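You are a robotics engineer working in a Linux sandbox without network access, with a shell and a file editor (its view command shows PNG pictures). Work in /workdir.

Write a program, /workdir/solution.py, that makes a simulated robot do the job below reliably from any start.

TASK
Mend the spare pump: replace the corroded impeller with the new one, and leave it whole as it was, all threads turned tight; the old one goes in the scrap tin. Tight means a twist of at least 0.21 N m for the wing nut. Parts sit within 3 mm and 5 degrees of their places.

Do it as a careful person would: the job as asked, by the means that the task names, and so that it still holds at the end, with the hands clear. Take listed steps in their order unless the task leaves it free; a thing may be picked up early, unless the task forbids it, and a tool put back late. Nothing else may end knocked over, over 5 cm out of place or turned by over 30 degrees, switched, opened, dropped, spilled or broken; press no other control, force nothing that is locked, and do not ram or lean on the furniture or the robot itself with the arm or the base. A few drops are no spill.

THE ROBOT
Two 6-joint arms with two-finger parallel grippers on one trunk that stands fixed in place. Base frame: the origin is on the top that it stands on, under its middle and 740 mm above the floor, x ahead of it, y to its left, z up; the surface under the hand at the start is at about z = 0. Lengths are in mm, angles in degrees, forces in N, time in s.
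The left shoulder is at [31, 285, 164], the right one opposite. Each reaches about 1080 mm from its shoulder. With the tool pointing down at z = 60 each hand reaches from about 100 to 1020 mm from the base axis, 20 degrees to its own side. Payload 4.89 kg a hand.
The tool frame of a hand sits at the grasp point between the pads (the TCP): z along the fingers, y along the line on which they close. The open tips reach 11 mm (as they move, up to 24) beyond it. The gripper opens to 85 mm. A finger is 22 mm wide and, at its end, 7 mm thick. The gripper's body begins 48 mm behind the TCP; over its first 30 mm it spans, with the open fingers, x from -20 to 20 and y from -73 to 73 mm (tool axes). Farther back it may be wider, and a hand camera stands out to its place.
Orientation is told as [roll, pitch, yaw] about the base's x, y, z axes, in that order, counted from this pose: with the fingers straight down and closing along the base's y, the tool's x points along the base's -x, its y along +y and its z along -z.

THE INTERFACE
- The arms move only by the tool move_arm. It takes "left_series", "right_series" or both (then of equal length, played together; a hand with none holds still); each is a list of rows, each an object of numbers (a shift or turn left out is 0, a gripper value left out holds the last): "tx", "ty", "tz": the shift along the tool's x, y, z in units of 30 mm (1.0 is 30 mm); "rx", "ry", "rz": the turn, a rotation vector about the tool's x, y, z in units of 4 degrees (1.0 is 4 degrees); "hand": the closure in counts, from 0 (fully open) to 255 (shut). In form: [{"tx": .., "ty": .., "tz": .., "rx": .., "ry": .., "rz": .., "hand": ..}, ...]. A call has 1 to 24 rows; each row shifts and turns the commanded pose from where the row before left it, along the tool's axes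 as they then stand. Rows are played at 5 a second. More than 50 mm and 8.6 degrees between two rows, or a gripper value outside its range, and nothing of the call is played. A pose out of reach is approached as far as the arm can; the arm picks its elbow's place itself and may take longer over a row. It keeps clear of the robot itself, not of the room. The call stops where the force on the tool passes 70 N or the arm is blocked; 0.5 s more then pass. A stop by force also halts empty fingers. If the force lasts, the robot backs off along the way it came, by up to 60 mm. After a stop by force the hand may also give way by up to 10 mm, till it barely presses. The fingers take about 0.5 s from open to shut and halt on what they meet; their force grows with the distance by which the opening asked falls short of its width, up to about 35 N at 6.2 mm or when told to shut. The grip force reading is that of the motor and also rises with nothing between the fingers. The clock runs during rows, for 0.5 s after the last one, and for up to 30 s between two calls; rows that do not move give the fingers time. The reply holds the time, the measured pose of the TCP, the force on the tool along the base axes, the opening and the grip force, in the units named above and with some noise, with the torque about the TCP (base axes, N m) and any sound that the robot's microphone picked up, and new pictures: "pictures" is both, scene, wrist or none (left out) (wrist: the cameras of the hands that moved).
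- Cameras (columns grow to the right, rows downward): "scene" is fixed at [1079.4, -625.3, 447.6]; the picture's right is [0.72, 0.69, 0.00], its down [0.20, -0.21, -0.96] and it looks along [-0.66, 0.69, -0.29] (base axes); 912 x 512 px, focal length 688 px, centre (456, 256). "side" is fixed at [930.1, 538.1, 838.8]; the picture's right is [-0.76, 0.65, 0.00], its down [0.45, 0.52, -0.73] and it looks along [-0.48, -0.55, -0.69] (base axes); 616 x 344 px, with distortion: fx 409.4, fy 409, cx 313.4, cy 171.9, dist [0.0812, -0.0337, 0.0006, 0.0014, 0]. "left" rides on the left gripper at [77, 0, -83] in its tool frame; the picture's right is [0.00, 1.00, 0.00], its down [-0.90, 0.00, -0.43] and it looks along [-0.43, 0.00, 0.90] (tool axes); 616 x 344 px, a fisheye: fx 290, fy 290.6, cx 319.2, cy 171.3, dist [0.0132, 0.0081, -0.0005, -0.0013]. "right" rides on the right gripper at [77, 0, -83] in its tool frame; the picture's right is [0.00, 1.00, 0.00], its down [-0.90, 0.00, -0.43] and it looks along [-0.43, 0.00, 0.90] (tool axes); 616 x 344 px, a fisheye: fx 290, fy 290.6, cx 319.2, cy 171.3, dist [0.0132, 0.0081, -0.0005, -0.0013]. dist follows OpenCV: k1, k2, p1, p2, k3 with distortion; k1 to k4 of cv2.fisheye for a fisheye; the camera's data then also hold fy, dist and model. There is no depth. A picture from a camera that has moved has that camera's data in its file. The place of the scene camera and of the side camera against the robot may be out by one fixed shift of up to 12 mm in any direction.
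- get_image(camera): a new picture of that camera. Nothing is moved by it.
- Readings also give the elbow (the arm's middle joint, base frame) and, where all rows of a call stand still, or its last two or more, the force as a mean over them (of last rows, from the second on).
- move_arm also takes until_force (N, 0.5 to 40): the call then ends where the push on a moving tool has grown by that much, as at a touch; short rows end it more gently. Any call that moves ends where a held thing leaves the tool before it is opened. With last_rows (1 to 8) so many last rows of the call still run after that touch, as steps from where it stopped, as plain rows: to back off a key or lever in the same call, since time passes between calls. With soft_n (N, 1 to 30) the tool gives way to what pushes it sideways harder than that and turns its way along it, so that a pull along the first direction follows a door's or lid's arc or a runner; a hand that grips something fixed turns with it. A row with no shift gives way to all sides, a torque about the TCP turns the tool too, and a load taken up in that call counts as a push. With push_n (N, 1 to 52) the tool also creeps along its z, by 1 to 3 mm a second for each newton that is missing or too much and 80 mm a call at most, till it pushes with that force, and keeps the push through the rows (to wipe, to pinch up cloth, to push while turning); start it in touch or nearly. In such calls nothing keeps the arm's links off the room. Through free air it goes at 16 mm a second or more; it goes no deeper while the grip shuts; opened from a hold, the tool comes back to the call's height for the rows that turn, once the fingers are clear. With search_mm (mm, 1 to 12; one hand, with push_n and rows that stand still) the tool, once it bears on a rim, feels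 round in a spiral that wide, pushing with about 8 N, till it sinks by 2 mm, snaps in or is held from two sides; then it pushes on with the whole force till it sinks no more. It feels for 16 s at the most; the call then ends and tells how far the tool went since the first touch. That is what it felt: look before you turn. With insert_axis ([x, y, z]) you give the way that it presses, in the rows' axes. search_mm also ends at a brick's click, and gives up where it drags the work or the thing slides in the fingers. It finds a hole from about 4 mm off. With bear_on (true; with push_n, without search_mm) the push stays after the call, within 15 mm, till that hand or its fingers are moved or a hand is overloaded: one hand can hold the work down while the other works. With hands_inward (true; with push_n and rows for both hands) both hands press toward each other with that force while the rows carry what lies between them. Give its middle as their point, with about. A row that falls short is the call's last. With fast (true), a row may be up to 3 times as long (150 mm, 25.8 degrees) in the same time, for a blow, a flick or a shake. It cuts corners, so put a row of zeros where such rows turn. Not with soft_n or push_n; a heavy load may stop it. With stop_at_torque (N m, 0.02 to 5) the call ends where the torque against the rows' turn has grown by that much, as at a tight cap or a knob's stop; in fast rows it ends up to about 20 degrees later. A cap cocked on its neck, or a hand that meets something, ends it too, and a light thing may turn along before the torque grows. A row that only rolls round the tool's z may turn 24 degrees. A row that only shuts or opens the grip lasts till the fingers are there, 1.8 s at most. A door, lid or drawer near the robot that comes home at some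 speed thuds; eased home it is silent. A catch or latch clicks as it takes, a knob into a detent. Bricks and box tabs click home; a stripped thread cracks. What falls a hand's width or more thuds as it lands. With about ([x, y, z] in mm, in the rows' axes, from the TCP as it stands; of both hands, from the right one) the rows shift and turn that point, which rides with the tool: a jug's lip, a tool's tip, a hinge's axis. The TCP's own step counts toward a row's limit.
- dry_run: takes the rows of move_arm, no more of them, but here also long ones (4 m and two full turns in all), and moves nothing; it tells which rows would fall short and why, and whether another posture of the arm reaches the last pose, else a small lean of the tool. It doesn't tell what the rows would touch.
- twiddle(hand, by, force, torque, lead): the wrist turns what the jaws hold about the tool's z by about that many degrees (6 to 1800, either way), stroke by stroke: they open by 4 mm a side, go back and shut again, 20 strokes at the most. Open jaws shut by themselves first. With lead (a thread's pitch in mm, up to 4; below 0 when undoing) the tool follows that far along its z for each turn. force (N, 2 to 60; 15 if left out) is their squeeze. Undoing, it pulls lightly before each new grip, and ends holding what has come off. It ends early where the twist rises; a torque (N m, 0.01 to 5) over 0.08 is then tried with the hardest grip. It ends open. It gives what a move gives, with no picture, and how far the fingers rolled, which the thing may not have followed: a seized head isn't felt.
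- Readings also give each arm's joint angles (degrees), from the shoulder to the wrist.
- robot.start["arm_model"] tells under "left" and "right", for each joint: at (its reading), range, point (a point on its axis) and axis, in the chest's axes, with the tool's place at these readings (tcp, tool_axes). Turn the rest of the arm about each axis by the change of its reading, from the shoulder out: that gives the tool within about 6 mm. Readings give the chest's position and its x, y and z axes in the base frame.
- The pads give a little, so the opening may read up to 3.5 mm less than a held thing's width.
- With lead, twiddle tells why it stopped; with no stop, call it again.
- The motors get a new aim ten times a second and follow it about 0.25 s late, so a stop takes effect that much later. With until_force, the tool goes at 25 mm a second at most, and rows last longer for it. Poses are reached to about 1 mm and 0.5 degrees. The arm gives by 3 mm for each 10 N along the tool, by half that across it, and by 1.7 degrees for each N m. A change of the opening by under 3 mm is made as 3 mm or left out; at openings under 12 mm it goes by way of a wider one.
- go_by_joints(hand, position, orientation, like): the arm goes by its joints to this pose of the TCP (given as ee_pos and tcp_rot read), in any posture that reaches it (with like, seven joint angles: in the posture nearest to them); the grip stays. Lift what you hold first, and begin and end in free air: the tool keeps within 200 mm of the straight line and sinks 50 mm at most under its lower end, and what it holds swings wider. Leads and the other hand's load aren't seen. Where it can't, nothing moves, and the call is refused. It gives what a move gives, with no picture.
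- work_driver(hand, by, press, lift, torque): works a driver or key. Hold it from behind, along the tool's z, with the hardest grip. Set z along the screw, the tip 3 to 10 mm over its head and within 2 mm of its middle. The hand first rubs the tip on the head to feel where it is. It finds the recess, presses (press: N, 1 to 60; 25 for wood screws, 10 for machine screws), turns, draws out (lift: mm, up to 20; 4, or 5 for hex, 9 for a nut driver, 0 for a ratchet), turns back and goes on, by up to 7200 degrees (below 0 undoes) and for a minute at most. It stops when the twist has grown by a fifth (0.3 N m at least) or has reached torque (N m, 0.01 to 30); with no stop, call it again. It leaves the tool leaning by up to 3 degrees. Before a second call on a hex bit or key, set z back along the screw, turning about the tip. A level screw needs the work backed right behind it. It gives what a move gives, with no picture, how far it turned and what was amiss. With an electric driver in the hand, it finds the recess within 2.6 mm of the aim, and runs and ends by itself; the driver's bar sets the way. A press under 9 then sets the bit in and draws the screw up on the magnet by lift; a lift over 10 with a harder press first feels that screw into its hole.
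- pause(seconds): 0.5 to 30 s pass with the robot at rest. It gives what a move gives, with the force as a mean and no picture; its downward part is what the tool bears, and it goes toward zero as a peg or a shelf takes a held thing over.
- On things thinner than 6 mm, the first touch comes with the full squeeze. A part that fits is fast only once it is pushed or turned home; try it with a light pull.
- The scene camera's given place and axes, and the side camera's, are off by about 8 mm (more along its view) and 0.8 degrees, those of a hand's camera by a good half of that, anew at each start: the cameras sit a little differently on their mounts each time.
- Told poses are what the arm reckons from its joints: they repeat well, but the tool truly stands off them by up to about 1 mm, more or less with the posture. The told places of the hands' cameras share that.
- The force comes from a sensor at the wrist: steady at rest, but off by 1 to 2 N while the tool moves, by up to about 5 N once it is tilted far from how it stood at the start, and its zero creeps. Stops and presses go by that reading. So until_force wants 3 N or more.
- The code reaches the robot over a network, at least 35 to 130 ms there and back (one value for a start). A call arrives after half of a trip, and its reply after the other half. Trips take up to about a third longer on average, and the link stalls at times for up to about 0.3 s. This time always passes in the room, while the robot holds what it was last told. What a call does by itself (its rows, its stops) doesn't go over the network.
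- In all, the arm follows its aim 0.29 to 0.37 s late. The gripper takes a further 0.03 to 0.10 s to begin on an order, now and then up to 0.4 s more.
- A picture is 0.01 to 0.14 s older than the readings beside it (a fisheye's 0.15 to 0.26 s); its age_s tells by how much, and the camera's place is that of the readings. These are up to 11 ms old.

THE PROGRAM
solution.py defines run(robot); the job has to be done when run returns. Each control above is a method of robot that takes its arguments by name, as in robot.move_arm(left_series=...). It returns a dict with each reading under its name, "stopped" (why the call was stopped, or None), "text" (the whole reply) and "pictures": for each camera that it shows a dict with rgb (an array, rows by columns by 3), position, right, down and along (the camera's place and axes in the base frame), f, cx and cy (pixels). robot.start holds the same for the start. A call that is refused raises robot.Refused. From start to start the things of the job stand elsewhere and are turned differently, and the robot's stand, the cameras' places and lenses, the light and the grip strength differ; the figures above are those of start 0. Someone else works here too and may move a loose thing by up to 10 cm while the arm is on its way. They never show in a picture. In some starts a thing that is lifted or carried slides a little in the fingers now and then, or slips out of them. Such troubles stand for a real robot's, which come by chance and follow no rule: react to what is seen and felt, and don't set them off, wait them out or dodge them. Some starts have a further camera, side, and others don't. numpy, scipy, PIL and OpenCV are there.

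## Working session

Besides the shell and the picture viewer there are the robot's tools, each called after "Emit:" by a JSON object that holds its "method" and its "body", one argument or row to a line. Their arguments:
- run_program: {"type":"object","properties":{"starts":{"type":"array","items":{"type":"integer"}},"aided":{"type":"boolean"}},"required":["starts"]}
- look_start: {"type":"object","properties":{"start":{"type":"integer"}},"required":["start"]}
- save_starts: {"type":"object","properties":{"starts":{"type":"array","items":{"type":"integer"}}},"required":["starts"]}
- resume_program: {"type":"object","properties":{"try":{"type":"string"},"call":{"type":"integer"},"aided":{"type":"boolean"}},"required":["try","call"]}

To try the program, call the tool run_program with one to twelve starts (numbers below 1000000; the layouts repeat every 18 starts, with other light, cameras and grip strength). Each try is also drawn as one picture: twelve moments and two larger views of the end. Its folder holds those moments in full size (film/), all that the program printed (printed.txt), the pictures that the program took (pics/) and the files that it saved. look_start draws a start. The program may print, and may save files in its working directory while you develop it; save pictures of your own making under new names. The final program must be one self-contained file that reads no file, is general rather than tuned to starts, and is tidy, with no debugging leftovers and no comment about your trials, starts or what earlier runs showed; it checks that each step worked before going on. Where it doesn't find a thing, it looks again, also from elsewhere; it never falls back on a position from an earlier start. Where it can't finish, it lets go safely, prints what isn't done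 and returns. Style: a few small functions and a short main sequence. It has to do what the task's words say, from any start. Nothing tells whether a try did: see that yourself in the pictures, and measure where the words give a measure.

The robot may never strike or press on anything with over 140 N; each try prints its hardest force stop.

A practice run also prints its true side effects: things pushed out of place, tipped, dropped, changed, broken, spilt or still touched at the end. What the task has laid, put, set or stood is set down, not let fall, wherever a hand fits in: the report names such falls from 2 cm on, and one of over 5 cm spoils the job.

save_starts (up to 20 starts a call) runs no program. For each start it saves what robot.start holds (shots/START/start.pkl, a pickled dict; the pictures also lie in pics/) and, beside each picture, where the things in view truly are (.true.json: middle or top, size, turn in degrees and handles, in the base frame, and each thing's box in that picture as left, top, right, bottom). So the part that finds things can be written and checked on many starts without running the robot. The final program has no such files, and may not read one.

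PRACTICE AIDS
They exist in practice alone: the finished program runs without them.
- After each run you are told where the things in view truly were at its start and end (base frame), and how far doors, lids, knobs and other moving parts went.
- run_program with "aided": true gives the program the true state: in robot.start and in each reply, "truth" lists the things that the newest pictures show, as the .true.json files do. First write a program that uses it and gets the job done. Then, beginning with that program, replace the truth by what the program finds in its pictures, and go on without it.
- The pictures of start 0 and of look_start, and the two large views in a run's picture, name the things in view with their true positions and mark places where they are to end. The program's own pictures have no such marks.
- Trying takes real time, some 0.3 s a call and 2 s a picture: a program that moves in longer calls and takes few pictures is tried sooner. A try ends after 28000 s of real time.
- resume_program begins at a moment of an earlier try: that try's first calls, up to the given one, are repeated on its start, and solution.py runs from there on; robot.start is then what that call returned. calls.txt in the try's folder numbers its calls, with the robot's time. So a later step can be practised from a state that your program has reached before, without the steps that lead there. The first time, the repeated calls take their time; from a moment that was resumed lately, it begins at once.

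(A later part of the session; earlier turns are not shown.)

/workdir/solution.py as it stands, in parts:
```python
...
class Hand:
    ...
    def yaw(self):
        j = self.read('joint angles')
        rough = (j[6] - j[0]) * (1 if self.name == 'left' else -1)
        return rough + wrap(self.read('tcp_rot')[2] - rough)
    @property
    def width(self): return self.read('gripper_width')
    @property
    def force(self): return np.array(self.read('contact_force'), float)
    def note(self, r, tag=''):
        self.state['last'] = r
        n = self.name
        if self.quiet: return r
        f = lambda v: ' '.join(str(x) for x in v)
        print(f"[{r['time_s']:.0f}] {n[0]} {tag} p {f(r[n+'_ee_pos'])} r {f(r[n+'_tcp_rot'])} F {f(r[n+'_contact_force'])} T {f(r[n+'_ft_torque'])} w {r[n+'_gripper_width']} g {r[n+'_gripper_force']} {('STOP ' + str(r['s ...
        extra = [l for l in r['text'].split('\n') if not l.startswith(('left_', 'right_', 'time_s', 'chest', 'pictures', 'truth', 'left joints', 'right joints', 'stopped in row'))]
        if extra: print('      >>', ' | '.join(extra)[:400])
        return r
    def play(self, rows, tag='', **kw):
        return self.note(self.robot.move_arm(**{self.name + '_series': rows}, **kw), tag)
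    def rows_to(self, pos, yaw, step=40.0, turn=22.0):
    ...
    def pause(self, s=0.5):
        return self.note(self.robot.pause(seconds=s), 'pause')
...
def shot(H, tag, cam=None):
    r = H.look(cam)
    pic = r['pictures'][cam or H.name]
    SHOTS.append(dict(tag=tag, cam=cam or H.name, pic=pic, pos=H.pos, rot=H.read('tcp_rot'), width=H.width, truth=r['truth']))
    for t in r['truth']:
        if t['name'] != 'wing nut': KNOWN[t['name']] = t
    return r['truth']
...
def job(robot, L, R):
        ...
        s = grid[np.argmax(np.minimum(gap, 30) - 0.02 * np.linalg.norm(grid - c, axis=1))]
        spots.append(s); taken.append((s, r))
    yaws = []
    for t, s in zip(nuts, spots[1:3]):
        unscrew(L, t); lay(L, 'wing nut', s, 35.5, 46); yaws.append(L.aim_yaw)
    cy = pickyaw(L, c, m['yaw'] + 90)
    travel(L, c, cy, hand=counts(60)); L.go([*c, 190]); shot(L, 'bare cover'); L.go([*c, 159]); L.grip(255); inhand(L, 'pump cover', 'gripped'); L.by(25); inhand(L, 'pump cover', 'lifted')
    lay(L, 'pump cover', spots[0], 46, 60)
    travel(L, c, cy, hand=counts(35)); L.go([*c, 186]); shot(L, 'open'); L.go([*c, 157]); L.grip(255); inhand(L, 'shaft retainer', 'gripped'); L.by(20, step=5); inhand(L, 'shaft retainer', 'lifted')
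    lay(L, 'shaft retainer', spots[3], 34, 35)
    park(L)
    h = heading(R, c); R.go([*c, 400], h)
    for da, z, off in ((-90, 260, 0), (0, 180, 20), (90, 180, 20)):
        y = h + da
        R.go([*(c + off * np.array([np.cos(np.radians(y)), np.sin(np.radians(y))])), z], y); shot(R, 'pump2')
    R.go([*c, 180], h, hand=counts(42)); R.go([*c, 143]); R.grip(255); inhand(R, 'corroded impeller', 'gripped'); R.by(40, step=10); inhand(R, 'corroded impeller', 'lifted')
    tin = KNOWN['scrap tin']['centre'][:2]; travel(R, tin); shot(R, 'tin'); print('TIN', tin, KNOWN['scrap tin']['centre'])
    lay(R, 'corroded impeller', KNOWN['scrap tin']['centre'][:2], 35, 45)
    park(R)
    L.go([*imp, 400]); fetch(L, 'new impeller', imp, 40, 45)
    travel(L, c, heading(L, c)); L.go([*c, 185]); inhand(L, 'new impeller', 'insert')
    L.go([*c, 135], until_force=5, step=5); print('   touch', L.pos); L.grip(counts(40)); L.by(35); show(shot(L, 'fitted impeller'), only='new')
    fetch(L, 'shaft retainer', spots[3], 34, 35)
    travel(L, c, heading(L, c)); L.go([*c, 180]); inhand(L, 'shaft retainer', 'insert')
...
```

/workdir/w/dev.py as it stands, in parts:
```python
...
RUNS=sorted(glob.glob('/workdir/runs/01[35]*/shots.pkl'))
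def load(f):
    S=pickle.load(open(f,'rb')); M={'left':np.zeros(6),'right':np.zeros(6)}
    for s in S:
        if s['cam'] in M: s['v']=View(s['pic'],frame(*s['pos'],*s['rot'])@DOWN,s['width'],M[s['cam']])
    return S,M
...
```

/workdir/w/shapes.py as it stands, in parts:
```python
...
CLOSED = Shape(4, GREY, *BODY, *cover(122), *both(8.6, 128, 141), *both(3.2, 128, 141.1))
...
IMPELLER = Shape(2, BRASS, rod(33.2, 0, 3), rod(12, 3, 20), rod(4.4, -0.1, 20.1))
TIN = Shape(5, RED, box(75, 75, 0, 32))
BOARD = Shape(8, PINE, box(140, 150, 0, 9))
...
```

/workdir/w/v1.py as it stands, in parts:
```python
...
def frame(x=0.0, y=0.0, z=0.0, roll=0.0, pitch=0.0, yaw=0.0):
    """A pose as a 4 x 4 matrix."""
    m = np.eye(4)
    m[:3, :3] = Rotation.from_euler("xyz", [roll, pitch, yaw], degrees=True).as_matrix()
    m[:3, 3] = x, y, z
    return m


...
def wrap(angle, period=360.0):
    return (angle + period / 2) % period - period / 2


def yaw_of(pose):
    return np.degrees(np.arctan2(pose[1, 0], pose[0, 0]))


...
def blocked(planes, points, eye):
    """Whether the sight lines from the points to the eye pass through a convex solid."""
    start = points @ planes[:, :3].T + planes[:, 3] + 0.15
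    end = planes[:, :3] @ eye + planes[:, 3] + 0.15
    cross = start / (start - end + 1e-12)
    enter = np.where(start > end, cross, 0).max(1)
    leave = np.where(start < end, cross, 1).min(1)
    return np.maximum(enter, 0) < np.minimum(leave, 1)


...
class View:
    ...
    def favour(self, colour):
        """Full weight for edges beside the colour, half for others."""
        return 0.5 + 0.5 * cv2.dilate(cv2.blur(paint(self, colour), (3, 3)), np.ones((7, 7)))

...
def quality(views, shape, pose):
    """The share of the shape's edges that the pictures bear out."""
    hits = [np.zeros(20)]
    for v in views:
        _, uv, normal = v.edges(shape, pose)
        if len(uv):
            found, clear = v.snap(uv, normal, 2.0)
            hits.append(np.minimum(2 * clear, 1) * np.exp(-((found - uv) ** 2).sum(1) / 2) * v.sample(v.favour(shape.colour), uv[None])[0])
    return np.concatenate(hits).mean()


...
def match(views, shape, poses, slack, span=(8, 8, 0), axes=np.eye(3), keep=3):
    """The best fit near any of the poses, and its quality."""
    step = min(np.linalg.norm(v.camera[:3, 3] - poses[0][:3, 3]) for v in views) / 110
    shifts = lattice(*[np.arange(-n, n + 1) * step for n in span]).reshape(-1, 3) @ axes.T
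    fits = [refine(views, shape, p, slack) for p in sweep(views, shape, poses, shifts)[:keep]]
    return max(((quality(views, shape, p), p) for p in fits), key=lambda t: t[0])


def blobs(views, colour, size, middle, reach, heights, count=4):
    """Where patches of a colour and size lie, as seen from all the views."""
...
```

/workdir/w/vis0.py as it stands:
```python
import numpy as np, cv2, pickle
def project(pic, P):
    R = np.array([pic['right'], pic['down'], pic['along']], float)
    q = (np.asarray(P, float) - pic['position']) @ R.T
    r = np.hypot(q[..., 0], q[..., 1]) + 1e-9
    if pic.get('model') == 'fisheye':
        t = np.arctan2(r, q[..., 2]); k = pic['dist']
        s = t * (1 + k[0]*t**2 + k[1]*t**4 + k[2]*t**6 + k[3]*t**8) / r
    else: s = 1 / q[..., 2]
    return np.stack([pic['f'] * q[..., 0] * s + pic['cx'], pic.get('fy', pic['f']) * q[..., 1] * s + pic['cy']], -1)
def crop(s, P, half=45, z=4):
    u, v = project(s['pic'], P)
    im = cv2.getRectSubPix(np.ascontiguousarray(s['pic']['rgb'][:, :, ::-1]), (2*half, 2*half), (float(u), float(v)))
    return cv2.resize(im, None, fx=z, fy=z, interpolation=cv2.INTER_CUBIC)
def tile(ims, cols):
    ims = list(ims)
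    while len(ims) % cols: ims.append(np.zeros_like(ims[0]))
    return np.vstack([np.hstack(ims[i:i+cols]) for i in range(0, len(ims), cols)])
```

```bash
cd /workdir/w; cat > c.py <<'E'
from dev import *
from shapes import *
import time
MO=pickle.load(open('mounts.pkl','rb'))
for f in RUNS:
    S,M=load(f); print(f); V=[s['v'] for s in S[:4]]
    T={t['name']:t for s in S[:9] for t in s['truth']}
    for name,sh,size,h,z,per,st in (('pump motor',CLOSED,94,128,0,360,12),('scrap tin',TIN,150,15,0,90,8),('pump board',BOARD,280,9,0,180,4),('new impeller',IMPELLER,66,15,9,1,5)):
        t0=time.time(); out=''
        U=V[:2] if sh is CLOSED else [s['v'] for s in S[:9] if 'v' in s and s['cam']=='left']
        for c in blobs(U,sh.colour,size,(450,0),550,[h],3):
            poses=[frame(*c[:2],z,yaw=a) for a in range(0,per,st)]
            if sh is CLOSED: sc,q=max((match([v],sh,poses,[10,10,0,0,0,10],span=(5,5,0),keep=2) for v in U),key=lambda t:t[0])
            else: sc,q=match(U,sh,poses,[10,10,0,0,0,10],span=(12,12,0),keep=2)
            t=T.get(name,{'centre':[195,212],'yaw':137})
            out+=f" | blob {np.linalg.norm(c[:2]-t['centre'][:2]):.0f} q {sc:.2f} err {np.linalg.norm(q[:2,3]-t['centre'][:2]):.0f} {wrap(yaw_of(q)-t['yaw'],per):.0f}"
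        print('  ',name,out,f'{time.time()-t0:.1f}s'); M['left'][:]=MO[f]['left']
E
python3 c.py
```

```text
/workdir/runs/013_start17/shots.pkl
   pump motor  | blob 5 q 0.56 err 1 0 | blob 561 q 0.23 err 545 122 | blob 508 q 0.61 err 486 -18 4.1s
   scrap tin  | blob 8 q 0.40 err 0 -1 | blob 438 q 0.10 err 398 5 | blob 658 q 0.10 err 724 -22 2.4s
   pump board  | blob 17 q 0.78 err 1 -0 | blob 781 q 0.24 err 757 -2 | blob 819 q 0.18 err 773 -61 5.8s
   new impeller  | blob 1 q 0.77 err 1 -0 | blob 700 q 0.28 err 688 -0 | blob 236 q 0.15 err 236 -0 0.5s
/workdir/runs/015_start1/shots.pkl
   pump motor  | blob 7 q 0.57 err 3 -1 | blob 566 q 0.19 err 565 113 | blob 600 q 0.21 err 579 -43 4.8s
   scrap tin  | blob 3 q 0.41 err 11 3 | blob 532 q 0.20 err 532 28 | blob 279 q 0.17 err 260 -2 2.3s
   pump board  | blob 32 q 0.55 err 11 2 | blob 895 q 0.16 err 856 4 | blob 938 q 0.15 err 958 63 7.7s
   new impeller  | blob 3 q 0.59 err 8 0 | blob 656 q 0.16 err 642 -0 | blob 239 q 0.13 err 298 0 0.8s
/workdir/runs/015_start11/shots.pkl
   pump motor  | blob 17 q 0.62 err 9 0 | blob 641 q 0.21 err 646 118 | blob 673 q 0.19 err 652 -113 4.4s
   scrap tin  | blob 8 q 0.46 err 0 1 | blob 780 q 0.21 err 823 -42 | blob 735 q 0.14 err 674 -2 2.4s
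   pump board  | blob 101 q 0.32 err 55 0 | blob 232 q 0.23 err 291 1 | blob 309 q 0.24 err 285 0 7.9s
   new impeller  | blob 3 q 0.54 err 3 -0 | blob 937 q 0.16 err 858 0 | blob 367 q 0.15 err 369 -0 0.7s
/workdir/runs/015_start12/shots.pkl
   pump motor  | blob 5 q 0.62 err 9 0 | blob 643 q 0.21 err 609 -91 | blob 573 q 0.28 err 527 -27 5.0s
   scrap tin  | blob 4 q 0.44 err 1 0 | blob 459 q 0.19 err 451 -40 | blob 888 q 0.20 err 856 27 2.4s
   pump board  | blob 14 q 0.66 err 1 0 | blob 749 q 0.21 err 741 -13 | blob 344 q 0.26 err 297 -11 6.4s
   new impeller  | blob 4 q 0.66 err 2 0 | blob 512 q 0.18 err 546 0 | blob 273 q 0.11 err 265 0 0.6s
/workdir/runs/015_start15/shots.pkl
   pump motor  | blob 8 q 0.60 err 9 -1 | blob 659 q 0.23 err 689 -12 | blob 686 q 0.24 err 684 -53 3.0s
   scrap tin  | blob 2 q 0.49 err 5 0 | blob 438 q 0.17 err 422 -26 | blob 678 q 0.14 err 665 20 1.7s
   pump board  | blob 52 q 0.68 err 0 -0 | blob 450 q 0.23 err 388 -90 | blob 910 q 0.17 err 842 -81 5.3s
   new impeller  | blob 3 q 0.56 err 1 -0 | blob 190 q 0.15 err 160 0 | blob 165 q 0.15 err 207 -0 0.6s
/workdir/runs/015_start2/shots.pkl
   pump motor  | blob 12 q 0.56 err 11 0 | blob 598 q 0.29 err 650 76 | blob 550 q 0.40 err 508 -117 5.1s
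   scrap tin  | blob 14 q 0.47 err 2 0 | blob 512 q 0.19 err 521 31 | blob 829 q 0.19 err 817 26 2.5s
   pump board  | blob 30 q 0.68 err 4 1 | blob 943 q 0.20 err 857 1 | blob 879 q 0.19 err 896 15 5.3s
   new impeller  | blob 9 q 0.54 err 5 -0 | blob 171 q 0.12 err 145 -0 | blob 183 q 0.13 err 154 0 0.6s
/workdir/runs/015_start3/shots.pkl
   pump motor  | blob 9 q 0.58 err 17 -1 | blob 559 q 0.28 err 515 -0 | blob 615 q 0.28 err 596 134 3.2s
   scrap tin  | blob 7 q 0.43 err 2 0 | blob 796 q 0.19 err 708 35 | blob 641 q 0.13 err 678 38 1.5s
   pump board  | blob 19 q 0.72 err 4 1 | blob 821 q 0.22 err 789 -1 | blob 458 q 0.18 err 352 -90 5.5s
   new impeller  | blob 5 q 0.67 err 4 0 | blob 589 q 0.15 err 565 0 | blob 479 q 0.17 err 484 0 0.5s
```

```bash
cd /workdir; python3 - <<'E'
import pickle,glob,json,numpy as np
for k in [0,1,5,11,17,19,35,1001]:
    st=pickle.load(open(f'shots/{k}/start.pkl','rb'))
    m=st['arm_model']
    if k==0: print({a:(type(b),) for a,b in st.items() if 'chest' in a}); print(m.keys() if isinstance(m,dict) else type(m)); print(str(m['left'])[:1500])
    j=m['left']['joints'][0] if 'joints' in m['left'] else None
    print(k,st.get('chest position'),j, m['right']['joints'][0]['point'] if j else '')
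for k in range(18):
    for f in glob.glob(f'shots/{k}/pics/*.true.json'):
        J=json.load(open(f)); J=J if isinstance(J,list) else J.get('things',J)
        t=[t for t in J if t['name']=='new impeller']
        if t: print(k,t[0]['centre'],t[0]['tilt'],end=' | '); break
E
```

```text
{'chest position': (<class 'list'>,), 'chest axes': (<class 'list'>,)}
dict_keys(['left', 'right'])
{'at': [12.27, 2.76, 0.0, 84.21, 86.97, 90.01, 12.25], 'range': [[-170.0, 170.0], [-95.0, 112.0], [0.0, 0.0], [2.0, 164.0], [-66.0, 273.0], [-170.0, 170.0], [-175.0, 175.0]], 'point': [[60.0, 420.0, 0.0], [30.7, 285.2, 0.0], [30.7, 285.2, 0.0], [78.5, 408.8, 424.5], [461.0, 325.6, 445.3], [434.0, 201.5, 445.3], [531.7, 180.3, 345.3]], 'axis': [[0.0, 0.0, -1.0], [0.2125, 0.9772, 0.0], [0.0, 0.0, 0.0], [0.2125, 0.9772, 0.0], [-0.2125, -0.9772, 0.0], [0.9772, -0.2125, 0.0], [-0.0001, -0.0002, 1.0]], 'slides': [False, False, False, False, False, False, False], 'tcp': [531.8, 180.3, 203.2], 'tool_axes': [[-1.0, 0.0003, -0.0001], [0.0003, 1.0, 0.0002], [0.0001, 0.0002, -1.0]]}
0 [0.1, -0.1, 163.8] None 
1 [-0.1, 0.0, 164.1] None 
5 [0.1, 0.2, 164.1] None 
11 [-0.1, 0.1, 164.0] None 
17 [0.0, 0.0, 164.0] None 
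19 [0.0, 0.0, 163.9] None 
35 [0.0, -0.0, 163.9] None 
1001 [-0.1, -0.0, 164.0] None 
0 [387.0, 359.0, 19.0] 0 | 1 [554.0, 224.0, 19.0] 0 | 2 [552.0, 355.0, 19.0] 0 | 3 [449.0, 285.0, 19.0] 0 | 4 [509.0, 189.0, 19.0] 0 | 5 [411.0, 276.0, 19.0] 0 | 6 [554.0, 229.0, 19.0] 0 | 7 [406.0, 312.0, 19.0] 0 | 8 [573.0, 179.0, 19.0] 0 | 9 [424.0, 207.0, 19.0] 0 | 10 [419.0, 296.0, 19.0] 0 | 11 [544.0, 311.0, 19.0] 0 | 12 [493.0, 320.0, 19.0] 0 | 13 [566.0, 185.0, 19.0] 0 | 14 [538.0, 214.0, 19.0] 0 | 15 [549.0, 277.0, 19.0] 0 | 16 [583.0, 181.0, 19.0] 0 | 17 [123.0, 150.0, 19.0] 0 | 
```

```bash
cd /workdir/w; cat > main.py <<'E'
"""Replaces the impeller of the spare pump.

Things are found by laying edge models of them over the pictures of the hand cameras.
Lengths are in mm and angles in degrees. A pose is a 4 x 4 matrix in the base frame. A thing's
frame lies in the middle of its foot; a hand's lies at the TCP, z up the wrist, camera towards -x.
"""
import functools
from dataclasses import dataclass

import cv2
import numpy as np
from numpy.linalg import inv, norm
from scipy.ndimage import maximum_filter, uniform_filter
from scipy.optimize import least_squares
from scipy.spatial import ConvexHull
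from scipy.spatial.transform import Rotation

BOARD_TOP = 9.0
PUMP_TOP = 154.0
STUD = 60.0  # from the pump's axis
PITCH = 1.25
TIGHT = 0.45  # N m, twice what is asked
WRIST = 168.0  # roll either way from the arm's heading
FLAT = (5, 5, 0, 0, 0, 10)  # how a thing may differ from a guess: x, y, z, roll, pitch, yaw
FREE = (5, 5, 5, 10, 10, 10)


class Mishap(Exception):
    """A part is not where it should be; it has to be found and taken again."""


class GiveUp(Exception):
    """The job can't be finished."""


# Geometry

def frame(x=0.0, y=0.0, z=0.0, roll=0.0, pitch=0.0, yaw=0.0):
    pose = np.eye(4)
    pose[:3, :3] = Rotation.from_euler("xyz", [roll, pitch, yaw], degrees=True).as_matrix()
    pose[:3, 3] = x, y, z
    return pose


def apply(pose, points):
    return np.asarray(points) @ pose[:3, :3].T + pose[:3, 3]


def wrap(angle):
    return (angle + 180) % 360 - 180


def yaw_of(pose):
    return np.degrees(np.arctan2(pose[1, 0] - pose[0, 1], pose[0, 0] + pose[1, 1]))


def tilt_of(pose):
    return np.degrees(np.arccos(np.clip(pose[2, 2], -1, 1)))


def lattice(*spans):
    return np.stack(np.meshgrid(*spans, indexing="ij"), -1)


def rod(radius, low, high, x=0.0):
    angles = np.radians(np.arange(0, 360, 10 if radius > 8 else 20))
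    return [(x + radius * np.cos(a), radius * np.sin(a), z) for a in angles for z in (low, high)]


def at_studs(radius, low, high):
    return [rod(radius, low, high, x) for x in (STUD, -STUD)]


def box(x, y, low, high):
    return lattice((-x, x), (-y, y), (low, high)).reshape(-1, 3)


def blocked(planes, points, eye):
    """Whether the sight lines from the points to the eye pass through a convex solid."""
    start = points @ planes[:, :3].T + planes[:, 3] + 0.15
    end = planes[:, :3] @ eye + planes[:, 3] + 0.15
    cross = start / (start - end + 1e-12)
    enter = np.where(start > end, cross, 0).max(1)
    leave = np.where(start < end, cross, 1).min(1)
    return np.maximum(enter, 0) < np.minimum(leave, 1)


class Shape:
    """Convex solids of one colour, with points spread along their edges."""

    def __init__(self, colour, size, *solids):
        self.colour, self.size, self.planes, rows = colour, size, [], []
        for corners in map(np.array, solids):
            hull = ConvexHull(corners)
            self.planes.append(np.unique(hull.equations.round(5), axis=0))
            for (face, k), other in np.ndenumerate(hull.neighbors):
                sides = hull.equations[[face, other], :3]
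                if other > face and sides[0] @ sides[1] < 0.999:
                    a, b = corners[np.delete(hull.simplices[face], k)]
                    count = max(1, round(norm(b - a) / (1 + size / 35)))
                    rows += [[a + (b - a) * (i + 0.5) / count, (b - a) / norm(b - a), *sides] for i in range(count)]
        self.points, self.tangents, *self.sides = np.array(rows).transpose(1, 0, 2)
        self.sharp = (self.sides[0] * self.sides[1]).sum(1) < 0.6
        self.middle = np.array([0, 0, self.points[:, 2].max() / 2])

    def at(self, pose):
        """The planes of the solids in the base frame."""
        return [planes @ inv(pose) for planes in self.planes]


# What the things look like. A colour is the middle and the spread of log(red / green) and log(blue / green).

GREY, RED, PINE = (-0.08, 0.08, 0.09, 0.11), (0.72, 0.03, 0.35, 0.2), (0.1, -0.35, 0.15, 0.13)
BRASS, GREEN, ORANGE = (0.2, -1.2, 0.35, 0.65), (-0.48, -0.11, 0.2, 0.15), (0.48, -0.55, 0.22, 0.35)
STEEL = None  # mirrors its surroundings

LID = [rod(47.2, 0, 6), rod(19, 6, 30.5) + rod(17.5, 31, 32), box(58, 9, 0.3, 5.7),
       *at_studs(10.5, 0, 6), *at_studs(3.9, -0.1, 6.1)]
PORTS = [apply(frame(z=97, pitch=90, yaw=yaw), rod(*size))
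         for yaw in (60, 120) for size in ((13.5, 40, 70), (16, 70, 78))]
BODY = [box(75, 75, 0, 4), rod(51.5, 4, 83), rod(47.2, 83, 122), apply(frame(y=-53), box(30, 8, 25, 62)), *PORTS,
        box(58, 9.7, 109.3, 121.7), *at_studs(10.5, 109, 122), *at_studs(2.4, 122, 135)]
WINGS = [[(side * x, y, z) for y in (-1.7, 1.7)
          for x, z in ((6.3, 4), (9, 4), (16.8, 13), (16.2, 22), (12.6, 22), (6.3, 13))] for side in (1, -1)]
WHEEL = [rod(33.2, 0, 3), rod(12, 3, 20), rod(4.4, -0.1, 20.1)]
FITTED_LID = [apply(frame(z=122), solid) for solid in LID]

PUMP_OPEN = Shape(GREY, 100, *BODY, *[rod(radius, 121, 122.1) for radius in (42.1, 39.4, 35.4)])
PUMP_COVERED = Shape(GREY, 100, *BODY, *FITTED_LID)
PUMP_WHOLE = Shape(GREY, 100, *BODY, *FITTED_LID, *at_studs(8.5, 128, 141), *at_studs(3.2, 128, 141.1))
COVER = Shape(GREY, 80, *LID)
NUT = Shape(STEEL, 20, rod(8.5, 0, 13), rod(3.2, -0.1, 13.1), *WINGS)
RETAINER = Shape(ORANGE, 17, rod(8.4, 0, 14.4), rod(4, -0.1, 10))
NEW_IMPELLER, OLD_IMPELLER = Shape(BRASS, 60, *WHEEL), Shape(GREEN, 60, *WHEEL)
TIN = Shape(RED, 150, box(75, 75, 0, 32))
BOARD = Shape(PINE, 280, box(140, 150, 0, BOARD_TOP))


@dataclass(eq=False)
class Thing:
    name: str
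    shape: Shape
    pose: np.ndarray = None


@dataclass(eq=False)
class Part(Thing):
    home: np.ndarray = None  # its place in the pump's frame
    height: float = 0.0  # of the TCP over its foot in a proper grip
    width: float = 0.0  # between the jaws
    opening: float = 0.0
    spins: tuple = tuple(range(0, 360, 15))  # the hand's yaws against it that make a proper grip
    spot: np.ndarray = None  # its place on the board
    held: np.ndarray = None  # its pose in the hand's frame


# Seeing

def fingertip(opening):
    """How far the fingers reach beyond the TCP."""
    return np.interp(opening, (45, 60, 85), (23.5, 21, 10.5))


class View:
    """One picture of a hand camera."""

    def __init__(self, picture, hand, opening, mount):
        self.picture, self.hand, self.mount = picture, hand, mount
        self.told = np.eye(4)
        self.told[:3] = np.transpose([picture[key] for key in ("right", "down", "along", "position")])
        self.rgb = cv2.GaussianBlur(picture["rgb"].astype(np.float32), (0, 0), 0.7)
        logs = np.log(self.rgb + 4)
        self.tint = logs[..., [0, 2]] - logs[..., [1]]
        self.tint -= np.median(self.tint[-40:, 110:180], axis=(0, 1))  # a black finger gives the colour cast
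        root = 24 * np.sqrt(self.rgb + 10)
        self.vivid = 2 * root - root.mean(2, keepdims=True)
        self.gx, self.gy = (cv2.Sobel(self.vivid, -1, *order, scale=1 / 8) for order in ((1, 0), (0, 1)))
        xx, yy, xy = (self.gx ** 2).sum(2), (self.gy ** 2).sum(2), (self.gx * self.gy).sum(2)
        energy = xx + yy + 4 * np.median(xx + yy) + 4
        self.grain = cv2.GaussianBlur(np.dstack([xx - yy, 2 * xy]) / energy[..., None], (0, 0), 1.0)
        profile = ((-1, 0), (8, 0), (19, 18), (49, 75), (-1, 75))
        self.screens = [ConvexHull(apply(hand, [(x, side * (opening / 2 + y), z - fingertip(opening) - 0.5)
                                                for x in (-12, 12) for y, z in profile])).equations for side in (1, -1)]

    @property
    def camera(self):
        return self.told @ frame(*self.mount)

    def project(self, points):
        q, lens = apply(inv(self.camera), points), self.picture
        radius = np.hypot(q[..., 0], q[..., 1]) + 1e-9
        angle = np.arctan2(radius, q[..., 2])
        scale = angle * (1 + angle ** 2 * np.polyval(lens["dist"][::-1], angle ** 2)) / radius
        return q[..., :2] * scale[..., None] * (lens["f"], lens["fy"]) + (lens["cx"], lens["cy"])

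    @functools.lru_cache(maxsize=32)
    def paint(self, colour):
        """How well each pixel fits the colour; steel shows by differing from what lies round it."""
        if colour is STEEL:
            odd = norm(self.rgb - cv2.medianBlur(self.rgb.astype(np.uint8), 31), axis=2) ** 2
            return odd / (odd + 900)
        return 1 / (1 + (((self.tint - colour[:2]) / colour[2:]) ** 2).sum(2).astype(np.float32) ** 2)

    @functools.lru_cache(maxsize=32)
    def favour(self, colour):
        """Full weight for edges beside the colour, half for others."""
        return 0.5 + 0.5 * cv2.dilate(cv2.blur(self.paint(colour), (3, 3)), np.ones((7, 7)))

    def edges(self, shape, pose):
        """The shape's edge points that should show, their pixels, and their normals in the picture."""
        eye = apply(inv(pose), self.camera[:3, 3])
        a, b = (((eye - shape.points) * side).sum(1) > 0 for side in shape.sides)
        shown = np.flatnonzero((a != b) | (a & shape.sharp))
        for planes in shape.planes + [screen @ pose for screen in self.screens]:
            shown = shown[~blocked(planes, shape.points[shown], eye)]
        points = shape.points[shown]
        pixels = self.project(apply(pose, points))
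        along = self.project(apply(pose, points + 0.1 * shape.tangents[shown])) - pixels
        normals = along[:, ::-1] * (1, -1) / (norm(along, axis=1, keepdims=True) + 1e-9)
        inside = ((pixels > 3) & (pixels < np.array(self.rgb.shape[1::-1]) - 4)).all(1)
        return points[inside], pixels[inside], normals[inside]

    def snap(self, pixels, normals, reach):
        """For each point the picture's nearest edge of like direction, and how clear that is."""
        steps = np.linspace(-reach, reach, 41)
        lines = pixels[:, None] + normals[:, None] * steps[:, None]
        gx, gy = sample(self.gx, lines), sample(self.gy, lines)
        nx, ny = normals.T[:, :, None, None]
        across, along = norm(gx * nx + gy * ny, axis=2), norm(gx * ny - gy * nx, axis=2)
        peaks = across == maximum_filter(across, (1, 3), mode="constant", cval=1e9)
        clear = np.maximum(across - 1.5 * along, 0) * peaks
        clear /= clear + 4
        best = np.arange(len(pixels)), (clear * np.exp(-(steps / reach) ** 2)).argmax(1)
        return lines[best], clear[best]


def sample(image, pixels):
    return cv2.remap(image, pixels.astype(np.float32), None, cv2.INTER_LINEAR)


def showing(views, shape, pose):
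    return [(view, *edges) for view in views for edges in [view.edges(shape, pose)] if len(edges[0])]


def quality(views, shape, pose):
    """The share of the shape's edges that the pictures bear out."""
    hits = [np.zeros(20)]
    for view, _, pixels, normals in showing(views, shape, pose):
        found, clear = view.snap(pixels, normals, 2.0)
        near = np.exp(-((found - pixels) ** 2).sum(1) / 2)
        hits.append(np.minimum(2 * clear, 1) * near * sample(view.favour(shape.colour), pixels[None])[0])
    return np.concatenate(hits).mean()


def refine(views, shape, pose, slack, yaw=0.0, mount=None):
    """Moves the pose (and the camera's mount, if given) till the shape's edges lie on the pictures'."""
    pivot = frame(*apply(pose, shape.middle), yaw=yaw)
    spread = np.r_[slack, np.repeat((4, 0.5), 3) * (mount is not None)]
    change, free = np.r_[np.zeros(6), np.zeros(6) if mount is None else mount], spread > 0

    def moved(values):
        change[free] = values
        if mount is not None:
            mount[:] = change[6:]
        return pivot @ frame(*change[:6]) @ inv(pivot) @ pose

    def misses(values, pairs):
        now = moved(values)
        return np.concatenate([((view.project(apply(now, points)) - found) * normals).sum(1) * clear
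                               for view, points, normals, found, clear in pairs] + [values / spread[free]])

    values = change[free]
    for reach in (4, 3, 2, 1.5) if mount is None else (8, 6, 4, 3, 2, 2, 1.5):
        pairs = [(view, points, normals, *view.snap(pixels, normals, reach))
                 for view, points, pixels, normals in showing(views, shape, moved(values))]
        values = least_squares(misses, values, args=(pairs,), loss="cauchy", f_scale=reach / 5, max_nfev=12).x
    return moved(values)


def sweep(views, shape, poses, reach, yaw=0.0):
    """Shifts each pose to where it fits best within reach (x, y, z) and gives them, the best first."""
    step = min(norm(view.camera[:3, 3] - apply(poses[0], shape.middle)) for view in views) / 110
    spans = [step * np.arange(-round(r / step), round(r / step) + 1) for r in reach]
    shifts = apply(frame(yaw=yaw), lattice(*spans).reshape(-1, 3))
    tried = []
    for pose in poses:
        total, count = np.zeros(len(shifts)), 20
        for view, points, _, normals in showing(views, shape, pose):
            some = slice(None, None, 1 + len(points) // 100)
            nx, ny = normals[some].T
            pixels = view.project(apply(pose, points[some]) + shifts[:, None])
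            alike = (sample(view.grain, pixels) * np.transpose([nx * nx - ny * ny, 2 * nx * ny])).sum(2)
            total += (alike * sample(view.favour(shape.colour), pixels)).mean(1) * len(points)
            count += len(points)
        tried.append((total.max() / count, frame(*shifts[total.argmax()]) @ pose))
    return [pose for _, pose in sorted(tried, key=lambda pair: -pair[0])]


def match(views, shape, poses, reach, slack=FLAT, yaw=0.0):
    """The quality and the pose of the best fit near any of the poses."""
    fits = [refine(views, shape, pose, slack, yaw) for pose in sweep(views, shape, poses, reach, yaw)[:3]]
    return max(((quality(views, shape, pose), pose) for pose in fits), key=lambda pair: pair[0])


def patches(views, shape, middle, reach, heights):
    """Points where the views agree on a patch of the shape's colour and size, the clearest first."""
    span = np.arange(-reach, reach, shape.size / 6)
    grid = lattice(middle[0] + span, middle[1] + span, heights)
    total, seen = 0, 0.3
    for view in views:
        pixels = view.project(grid).reshape(len(span), -1, 2)
        exposed = cv2.inRange(view.rgb.max(2), 45, 252).astype(np.float32) / 255
        total, seen = total + sample(view.paint(shape.colour) * exposed, pixels), seen + sample(exposed, pixels)
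    share = (total / seen).reshape(grid.shape[:3])
    contrast = uniform_filter(share, (5, 5, 1)) - uniform_filter(share, (11, 11, 1))
    peaks = contrast == maximum_filter(contrast, 5)
    return grid[peaks][np.argsort(-contrast[peaks])]


def spun(pose, angles):
    return [pose @ frame(yaw=angle) for angle in angles]


def sight(views, thing, reach=12, turn=12):
    """Whether the thing shows about where it is believed to be; if so its pose is updated."""
    score, pose = match(views, thing.shape, spun(thing.pose, range(-turn, turn + 1, 6)), (reach, reach, 0))
    if score > 0.36:
        thing.pose = pose
    return score > 0.36


def spot_upright(views, thing, middle, reach, foot=0.0):
    """Looks for a thing that stands on a known level."""
    shape = thing.shape
    top = foot + min(2 * shape.middle[2], 128)
    for x, y, _ in patches(views, shape, middle, reach, [top])[:3]:
        poses = spun(frame(x, y, foot), range(0, 360, 6))
        score, pose = match(views, shape, poses, (15 + shape.size / 6,) * 2 + (0,))
        if score > 0.3:
            thing.pose = pose
            return True
    return False


def spot_fallen(views, part, middle, reach, others):
    """Looks for a part that may lie anyhow, at any height."""
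    shape, fits = part.shape, []
    points = patches(views, shape, middle, reach, np.arange(8, PUMP_TOP + 10, 8))
    for point in [p for p in points[:20] if all(norm(p - other) > 15 for other in others)][:8 if shape is NUT else 3]:
        poses = [frame(*point, roll=tilt, yaw=yaw) @ frame(*-shape.middle)
                 for tilt in (0, 25, 50, 70, 90, 115, 145, 180) for yaw in range(0, 360, 20)]
        poses = sweep(views, shape, poses, (4 + shape.size / 8,) * 3)[:3]
        poses = [turned for pose in poses for turned in spun(pose, range(0, 180, 12))]
        fits.append(match(views, shape, poses, (3, 3, 3), FREE))
    score, pose = max(fits, key=lambda pair: pair[0], default=(0, None))
    if score > 0.33:
        part.pose = pose
    return score > 0.33


# Moving

def pose_of(aim):
    """An aim is x, y, z, a lean (a level rotation vector) and a yaw that is not wrapped."""
    pose = frame(*aim[:3])
    pose[:3, :3] = Rotation.from_rotvec([*aim[3:5], 0], degrees=True).as_matrix()
    return pose @ frame(yaw=aim[5])


def aim_of(pose, near):
    yaw = near + wrap(yaw_of(pose) - near)
    lean = Rotation.from_matrix((pose @ frame(yaw=-yaw))[:3, :3]).as_rotvec(degrees=True)
    return np.array([*pose[:3, 3], *lean[:2], yaw])


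def shifted(aim, dz=0.0, turn=0.0):
    return aim + (0, 0, dz, 0, 0, turn)


def rows_between(start, goal, step):
    gap, flip = goal - start, np.array([-1, 1, -1])
    turn = 8 if gap[:5].any() else 22.6
    count = int(np.ceil(max(norm(gap[:3]) / step, norm(gap[3:]) / turn, 1)))
    for i in range(count):
        move = inv(pose_of(start + gap * i / count)) @ pose_of(start + gap * (i + 1) / count)
        shift, spin = move[:3, 3], Rotation.from_matrix(move[:3, :3]).as_rotvec(degrees=True)
        yield dict(zip(("tx", "ty", "tz", "rx", "ry", "rz"), np.r_[shift * flip / 30, spin * flip / 4].round(8).tolist()))


class Arm:
    def __init__(self, robot, name):
        self.robot, self.name, self.reply = robot, name, robot.start
        self.side = 1 if name == "left" else -1
        self.base = np.array(robot.start["arm_model"][name]["point"][0][:2])
        self.mount = np.zeros(6)
        self.part = None
        self.aim = self.measured()
        self.start_heading = self.heading(self.aim)

    def read(self, key):
        return self.reply[f"{self.name}_{key}"]

    @property
    def pose(self):
        return frame(*self.read("ee_pos"), *self.read("tcp_rot"))

    @property
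    def width(self):
        return self.read("gripper_width")

    @property
    def push(self):
        return self.read("contact_force")[2]

    def measured(self):
        joints = self.read("joint angles")
        return aim_of(self.pose, self.side * (joints[6] - joints[0]))

    def heading(self, point):
        """The hand's yaw at a point when the wrist is in the middle of its roll."""
        x, y = point[:2] - self.base
        return np.degrees(np.arctan2(y, x) + self.side * np.arcsin(min(133.3 / np.hypot(x, y), 1)))

    def aim_at(self, pose, roll=0.0):
        """The aim for a pose, with the wrist's roll as near to the given one as can be."""
        return aim_of(pose, self.heading(pose[:3, 3]) + roll)

    def roll_for(self, pose):
        return wrap(yaw_of(pose) - self.heading(pose[:3, 3]))

    def go(self, *goals, step=40.0, **guards):
        """Goes through aims, and openings of the jaws. Tells whether it was stopped on the way."""
        rows, start, end = [], self.aim, self.aim
        for goal in goals:
            if np.isscalar(goal):
                rows.append({"hand": 255 * (1 - goal / 85)})
            else:
                rows, end = rows + list(rows_between(end, goal, step)), goal
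        for first in range(0, len(rows), 24):
            self.reply = self.robot.move_arm(**{f"{self.name}_series": rows[first:first + 24]}, **guards)
            if self.reply["stopped"]:
                break
        stopped = self.reply["stopped"]
        if stopped and guards and len(goals) == 1:
            gap = end - start
            end = start + gap * np.clip((self.measured() - start) @ gap / (gap @ gap + 1e-9), 0, 1)
        self.aim = self.measured() if stopped and not guards else end
        if self.part and (self.width < 2 or "left the tool" in str(stopped)):
            part, self.part = self.part, None
            part.pose = self.pose @ part.held
            raise Mishap(f"the {part.name} slipped out")
        return bool(stopped)

    def settle(self):
        """Comes to rest in free air and brings the aim in line with where the hand is."""
        self.reply = self.robot.pause(seconds=0.5)
        error = self.measured() - self.aim
        self.aim = self.aim + error * (1 if norm(error) > 1.5 else 0.4)

    def look(self):
        self.settle()
        picture = self.robot.get_image(camera=self.name)["pictures"][self.name]
        return View(picture, self.pose, self.width, self.mount)

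    def let_go(self, opening):
        """Opens the jaws and draws back along the fingers."""
        part, self.part = self.part, None
        if part:
            part.pose = self.pose @ part.held
        self.go(opening)
        self.go(aim_of(pose_of(self.aim) @ frame(z=32), self.aim[5]))

    def park(self):
        """Draws the hand in and up without swinging the shoulder outwards."""
        x, y, _ = apply(frame(*self.base, yaw=self.start_heading), (280, -133.3 * self.side, 0))
        self.go(np.r_[self.aim[:2], max(self.aim[2], 380), self.aim[3:]], np.array([x, y, 580, 0, 0, self.start_heading]))


class Bench:
    """What is known of the things of the job."""

    def __init__(self):
        self.pump, self.board, self.tin = Thing("pump", PUMP_WHOLE), Thing("board", BOARD), Thing("scrap tin", TIN)
        self.nuts = [Part("wing nut", NUT, None, frame(x, 0, 128), 26.5, 16.5, 46, (0, 180)) for x in (STUD, -STUD)]
        self.cover = Part("cover", COVER, None, frame(z=122), 36, 38, 60, (90, 270))
        self.retainer = Part("shaft retainer", RETAINER, None, frame(z=132), 25.5, 17, 35)
        self.old = Part("corroded impeller", OLD_IMPELLER, None, frame(z=112), 31.5, 23.5, 42)
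        self.new = Part("new impeller", NEW_IMPELLER, None, frame(z=112), 31.5, 23.5, 42)
        self.parts = [*self.nuts, self.cover, self.retainer, self.old, self.new]

    def others(self, part):
        return [other for other in self.parts if other is not part and other.pose is not None]


def travel(bench, arm, goal, opening=None):
    """Goes up, across and down to an aim, high enough for the hand and its load to clear what is on the way."""
    line = np.linspace(arm.aim[:2], goal[:2], 30)
    by_pump = norm(line - bench.pump.pose[:2, 3], axis=1).min() < 175
    level = (PUMP_TOP if by_pump else 45) + 16 + (arm.part.height if arm.part else 24)
    level = max(level, min(arm.aim[2], goal[2]), min(max(arm.aim[2], goal[2]), 380) if not arm.part else 0)
    for _ in range(2):
        path = [np.r_[aim[:2], max(aim[2], level), aim[3:]] for aim in (arm.aim, goal)] + [goal]
        if norm(goal[:2] - arm.aim[:2]) < 12 and norm(goal[3:] - arm.aim[3:]) < 30:
            path = [goal]
        stopped = arm.go(*path[:-1], *([opening] if opening else []), goal)
        if not stopped and norm(arm.measured()[:3] - goal[:3]) < 8:
            return
        arm.settle()
    raise GiveUp(f"the {arm.name} arm can't get to {goal[:3].round()}")


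def look_from(bench, arm, point, z, roll=0.0, ahead=0.0, aside=0.0):
    """A view from a hand over a point, with the wrist rolled and the hand set off in its own frame."""
    pose = frame(*point[:2], z, yaw=arm.heading(point) + roll) @ frame(ahead, aside)
    travel(bench, arm, arm.aim_at(pose, roll), 85)
    return arm.look()


# Finding

def find_pump(bench, arms):
    """Surveys the bench from the parked hands and gives each hand's views."""
    views = {arm: [] for arm in arms}
    for arm in arms:
        arm.park()
    for roll in (0, -70, 70):
        for arm in arms:
            arm.go(np.r_[arm.aim[:5], arm.start_heading + roll])
            views[arm].append(arm.look())
        if any(spot_upright([views[arm][-1]], bench.pump, (450, 0), 400) for arm in arms):
            return views
    raise GiveUp("the pump is not to be seen")


def calibrate(bench, arm):
    """Finds how the hand's camera sits on its mount, from views of the pump from four sides."""
    pump, views, shifts = bench.pump, [], []
    if not spot_upright([look_from(bench, arm, pump.pose[:3, 3], 330)], pump, pump.pose[:3, 3], 200):
        hunt(bench, arm, pump)
    for roll, z, ahead, aside in ((135, 280, 0, -70), (45, 200, 20, 45), (-45, 200, 20, -45), (-135, 260, 0, 70)):
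        views.append(look_from(bench, arm, pump.pose[:3, 3], z, roll, ahead, aside))
        shifts.append(match(views[-1:], pump.shape, [pump.pose], (24, 24, 15), (5, 5, 5, 0, 0, 3))[1][:3, 3])
    system = np.vstack([np.c_[np.eye(3)[:, :2], -view.told[:3, :3]] for view in views])
    x, y, *arm.mount[:3] = np.linalg.lstsq(system, np.concatenate(shifts), rcond=None)[0]
    pump.pose = refine(views, pump.shape, frame(x, y, yaw=yaw_of(pump.pose)), FLAT, mount=arm.mount)
    if quality(views, pump.shape, pump.pose) < 0.4:
        raise GiveUp(f"the {arm.name} camera's views of the pump don't agree")
    return views


def find_standing(bench, arm, views, thing, foot=0.0):
    """Finds a thing near the pump in the views at hand, else in new ones from higher up."""
    middle = bench.pump.pose[:3, 3]
    for roll in (0, 110, -110, None):
        if spot_upright(views, thing, middle, 520, foot):
            return
        if roll is not None:
            views = views[-2:] + [look_from(bench, arm, middle, 420, roll)]
    raise GiveUp(f"the {thing.name} is not to be seen")


def hunt(bench, arm, thing):
    """Looks for a thing that has been moved or has fallen: round its last place, then farther off."""
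    last, pump = thing.pose[:3, 3], bench.pump.pose[:3, 3]
    for middle, z, reach in ((last, 205, 130), (last, 310, 260), (pump, 220, 150), (bench.board.pose[:3, 3], 260, 220)):
        views = [look_from(bench, arm, middle, z, roll, -40) for roll in (135, 45, -45, -135)]
        if not isinstance(thing, Part):
            if spot_upright(views, thing, middle, reach + 150):
                return
            continue
        sight(views, bench.pump)
        for view in views:
            view.screens += bench.pump.shape.at(bench.pump.pose @ frame(z=-12))[1:3]
        others = [apply(other.pose, other.shape.middle) for other in bench.others(thing) if other.shape is NUT]
        if spot_fallen(views, thing, middle, reach, others):
            return
    raise GiveUp(f"the {thing.name} is lost")


def choose_spots(bench, arm):
    """Gives each part that has to wait a place on the board, near the pump and with room for the fingers."""
    pump, new = bench.pump.pose[:2, 3], bench.new.pose[:2, 3]
    grid = lattice(np.arange(-140, 141, 5), np.arange(-150, 151, 5), [0]).reshape(-1, 3)
    margins, places = (np.array([140, 150]) - abs(grid[:, :2])).min(1), apply(bench.board.pose, grid)[:, :2]
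    stretch = norm(places - arm.base, axis=1)
    handy = np.min([stretch - 300, 850 - stretch, norm(places, axis=1) - 250, norm(places - pump, axis=1) - 180], axis=0)
    taken, bench.new.spot = [(new, 40)], new
    for part, radius, margin in ((bench.cover, 70, 50), *[(p, 28, 35) for p in (*bench.nuts, bench.retainer)]):
        room = np.min([norm(places - place, axis=1) - size - radius for place, size in taken], axis=0)
        merit = np.minimum(room, 15) + 3 * np.minimum(np.minimum(handy, margins - margin), 0)
        part.spot = places[np.argmax(merit - 0.03 * norm(places - pump, axis=1))]
        taken.append((part.spot, radius))


# Taking and laying

def hand_points(opening):
    """Points over the fingers, the gripper's body, the camera and the wrist, with a little to spare."""
    tip, side = fingertip(opening), np.array([[1, 1, 1], [1, -1, 1]])[:, None]
    finger = [(x, opening / 2 + y, z - tip) for x in (-11, 0, 11) for z in range(0, 72, 6)
              for y in (-1, 9 if z < 15 else 12 + z / 2)]
    return np.vstack([(side * finger).reshape(-1, 3),
                      lattice((-24, 24), range(-76, 77, 19), (46, 78)).reshape(-1, 3),
                      lattice((-105, -80, -55), (-30, 0, 30), (60, 105)).reshape(-1, 3),
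                      *[rod(52, z, z + 25)[::3] for z in range(80, 280, 50)]])


def is_clear(bench, part, grip, opening):
    """Whether the open hand gets to a grip without meeting the pump, another part or what the part lies on."""
    points = np.vstack([apply(grip @ frame(z=back), hand_points(opening)) for back in (0, 16, 32)])
    solids = PUMP_OPEN.at(bench.pump.pose)
    solids += [planes for other in bench.others(part) for planes in other.shape.at(other.pose)]
    inside = any(((points @ planes[:, :3].T + planes[:, 3]).max(1) < -2.6).any() for planes in solids)
    return not inside and points[:, 2].min() > apply(part.pose, part.shape.points)[:, 2].min() + 0.5


def righting(held):
    """The hand's pitch that stands a held part most nearly upright; the camera must stay off the board."""
    x, y, z = held[:3, 2]
    return np.clip(np.degrees(np.arctan2(-x, z) if z > -0.7 else np.pi), -20, 62) if abs(y) < 0.7 else 0.0


def is_proper(part):
    return tilt_of(part.held) < 5 and norm(part.held[:2, 3]) < 5


def grips(bench, arm, part):
    """The clear ways to take the part as it lies, the best first: (hand's pose in its frame, opening)."""
    ways = []
    if tilt_of(part.pose) < 50:
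        ways += [(0, frame(z=part.height, yaw=spin), part.opening) for spin in part.spins]
    middle = apply(part.pose, part.shape.middle)
    for yaw, pitch, depth in lattice(range(0, 360, 15), (0, 15, 30, 45, 60), (17, 21)).reshape(-1, 3):
        held = inv(frame(*middle, pitch=pitch, yaw=yaw)) @ part.pose
        extent = np.ptp(apply(held, part.shape.points)[:, 1])
        opening = min(extent + 14, 85)
        if extent < 76:
            cost = 200 + tilt_of(frame(pitch=righting(held)) @ held) + 60 * abs(np.sin(2 * np.arcsin(held[1, 2])))
            grip = inv(held) @ frame(-3 * np.sign(pitch), 0, depth + fingertip(opening) - 23.5)
            ways.append((cost + pitch / 2 + depth, grip, opening))
    for _, grip, opening in sorted(ways, key=lambda way: way[0] + abs(arm.roll_for(part.pose @ way[1])) / 20):
        if abs(arm.roll_for(part.pose @ grip)) < WRIST and is_clear(bench, part, part.pose @ grip, opening):
            yield grip, opening


def locate(bench, arm, thing):
    """Looks at a thing from above, and hunts for it if it is no longer there."""
    top = apply(thing.pose, thing.shape.points)[:, 2].max()
    by_pump = norm(thing.pose[:2, 3] - bench.pump.pose[:2, 3]) < 175
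    view = look_from(bench, arm, thing.pose[:3, 3], max(top, PUMP_TOP * by_pump) + 55, ahead=15)
    if not sight([view], thing, 25, 90 if thing.shape is NUT else 12):
        hunt(bench, arm, thing)


def approach(bench, arm, part, grip, opening, roll=0.0):
    """Brings the open fingers round the part, with a last look at it on the way."""
    travel(bench, arm, arm.aim_at(part.pose @ grip @ frame(z=32), roll), opening)
    if not sight([arm.look()], part, 6, 0):
        raise Mishap(f"the {part.name} is not where it was")
    if len(part.spins) > 2 and tilt_of(grip) < 1:
        grip = frame(z=part.height, yaw=yaw_of(inv(part.pose) @ pose_of(arm.aim)))
    goal = aim_of(part.pose @ grip, arm.aim[5])
    arm.go(aim_of(part.pose @ grip @ frame(z=24), arm.aim[5]))
    if arm.go(goal, step=5, until_force=6) and norm(arm.aim[:3] - goal[:3]) > 4:
        arm.let_go(opening)
        raise Mishap(f"the fingers met something over the {part.name}")


def pick(bench, arm, part, attempt):
    """Grips the part where it lies and lifts it clear."""
    locate(bench, arm, part)
    ways = [way for way, _ in zip(grips(bench, arm, part), range(1 + attempt // 2 * 3))]
    if not ways:
        raise GiveUp(f"the {part.name} lies where the hand can't take it")
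    grip, opening = ways[-1]
    approach(bench, arm, part, grip, opening)
    arm.go(0)
    part.held = inv(arm.pose) @ part.pose
    part.held[1, 3] -= apply(part.held, part.shape.middle)[1]
    if arm.width < 2 or is_proper(part) and abs(arm.width - part.width) > 4:
        arm.let_go(opening)
        raise Mishap(f"the jaws did not close on the {part.name}")
    arm.part = part
    arm.go(aim_of(pose_of(arm.aim) @ frame(z=12), arm.aim[5]), step=4)
    arm.go(aim_of(pose_of(arm.aim) @ frame(z=24), arm.aim[5]), step=12)


def lower(bench, arm, place, level):
    """Sets the held part down on a level at a place, as upright as the grip allows, and lets go."""
    part = arm.part
    pitch = 0 if is_proper(part) else righting(part.held)
    yaw = arm.heading(place) + np.clip(arm.aim[5] - arm.heading(place), -150, 150)
    if pitch:
        away = place / norm(place) + (place - bench.pump.pose[:2, 3]) / norm(place - bench.pump.pose[:2, 3])
        yaw = np.degrees(np.arctan2(away[1], away[0]))
    turn = frame(pitch=pitch, yaw=yaw)
    points = np.vstack([apply(part.held, part.shape.points), hand_points(arm.width)])
    x, y, _ = apply(turn @ part.held, part.shape.middle)
    goal = arm.aim_at(frame(place[0] - x, place[1] - y, level - apply(turn, points)[:, 2].min()) @ turn)
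    travel(bench, arm, shifted(goal, 25))
    if not arm.go(shifted(goal, -14), step=4, until_force=3):
        arm.go(shifted(goal, 2))
    arm.let_go(min(arm.width + 20, 85))


def lay(bench, arm, part):
    """Stands the held part on its spot on the board."""
    proper = is_proper(part)
    lower(bench, arm, part.spot, BOARD_TOP)
    part.pose = frame(*part.pose[:2, 3], BOARD_TOP, yaw=yaw_of(part.pose))
    if not (proper and sight([arm.look()], part, turn=30)):
        raise Mishap(f"the {part.name} has to be stood up properly")


def scrap(bench, arm, part):
    """Lays the held part in the tin."""
    tin = bench.tin
    travel(bench, arm, arm.aim_at(frame(*tin.pose[:2, 3], 180, yaw=arm.heading(tin.pose[:3, 3])) @ frame(40)))
    view = view_past_load(arm)
    if not (sight([view], tin, 25) or spot_upright([view], tin, tin.pose[:3, 3], 250)):
        raise GiveUp("the scrap tin is gone")
    lower(bench, arm, tin.pose[:2, 3], 4)
    locate(bench, arm, part)
    if abs(apply(inv(tin.pose), part.pose[:3, 3])).max() > 50:
        raise Mishap(f"the {part.name} is not in the tin")


def move(bench, arm, part, put):
    """Takes a part, unless it is in hand, and puts it somewhere; after a mishap it starts over."""
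    for attempt in range(10):
        try:
            if not arm.part:
                pick(bench, arm, part, attempt)
            return (put if is_proper(part) or put is scrap else lay)(bench, arm, part)
        except Mishap as mishap:
            print(f"Again: {mishap}.")
    raise GiveUp(f"the {part.name} keeps getting away")


# Working on the pump

def on_pump(bench, arm, part):
    """Notes where a part of the pump sits now."""
    locate(bench, arm, bench.pump)
    part.pose = bench.pump.pose @ part.home
    return part


def view_past_load(arm):
    view = arm.look()
    view.screens += arm.part.shape.at(arm.pose @ arm.part.held)
    return view


def has_slid(arm, part):
    """Whether the part no longer sits in the fingers as it was taken."""
    believed = arm.pose @ part.held
    poses = spun(believed, range(-24, 25, 8) if part.shape is NUT else [0])
    score, pose = match([arm.look()], part.shape, poses, (8, 0, 0), (3, 0.5, 0, 0, 0, 8), arm.aim[5])
    if score < 0.3 or norm(pose[:3, 3] - believed[:3, 3]) > 3:
        return True
    if part.shape.size > 40:
        part.held = inv(arm.pose) @ pose
    return False


def over_home(bench, arm, part, roll=0.0):
    """Brings the held part over its place on the pump and gives the hand's aim at that place."""
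    def goal():
        turns = (0, 180) if part is bench.cover else range(0, 360, 5)
        poses = [pose @ inv(part.held) for pose in spun(bench.pump.pose @ part.home, turns)]
        fair = WRIST if part is bench.cover else 3
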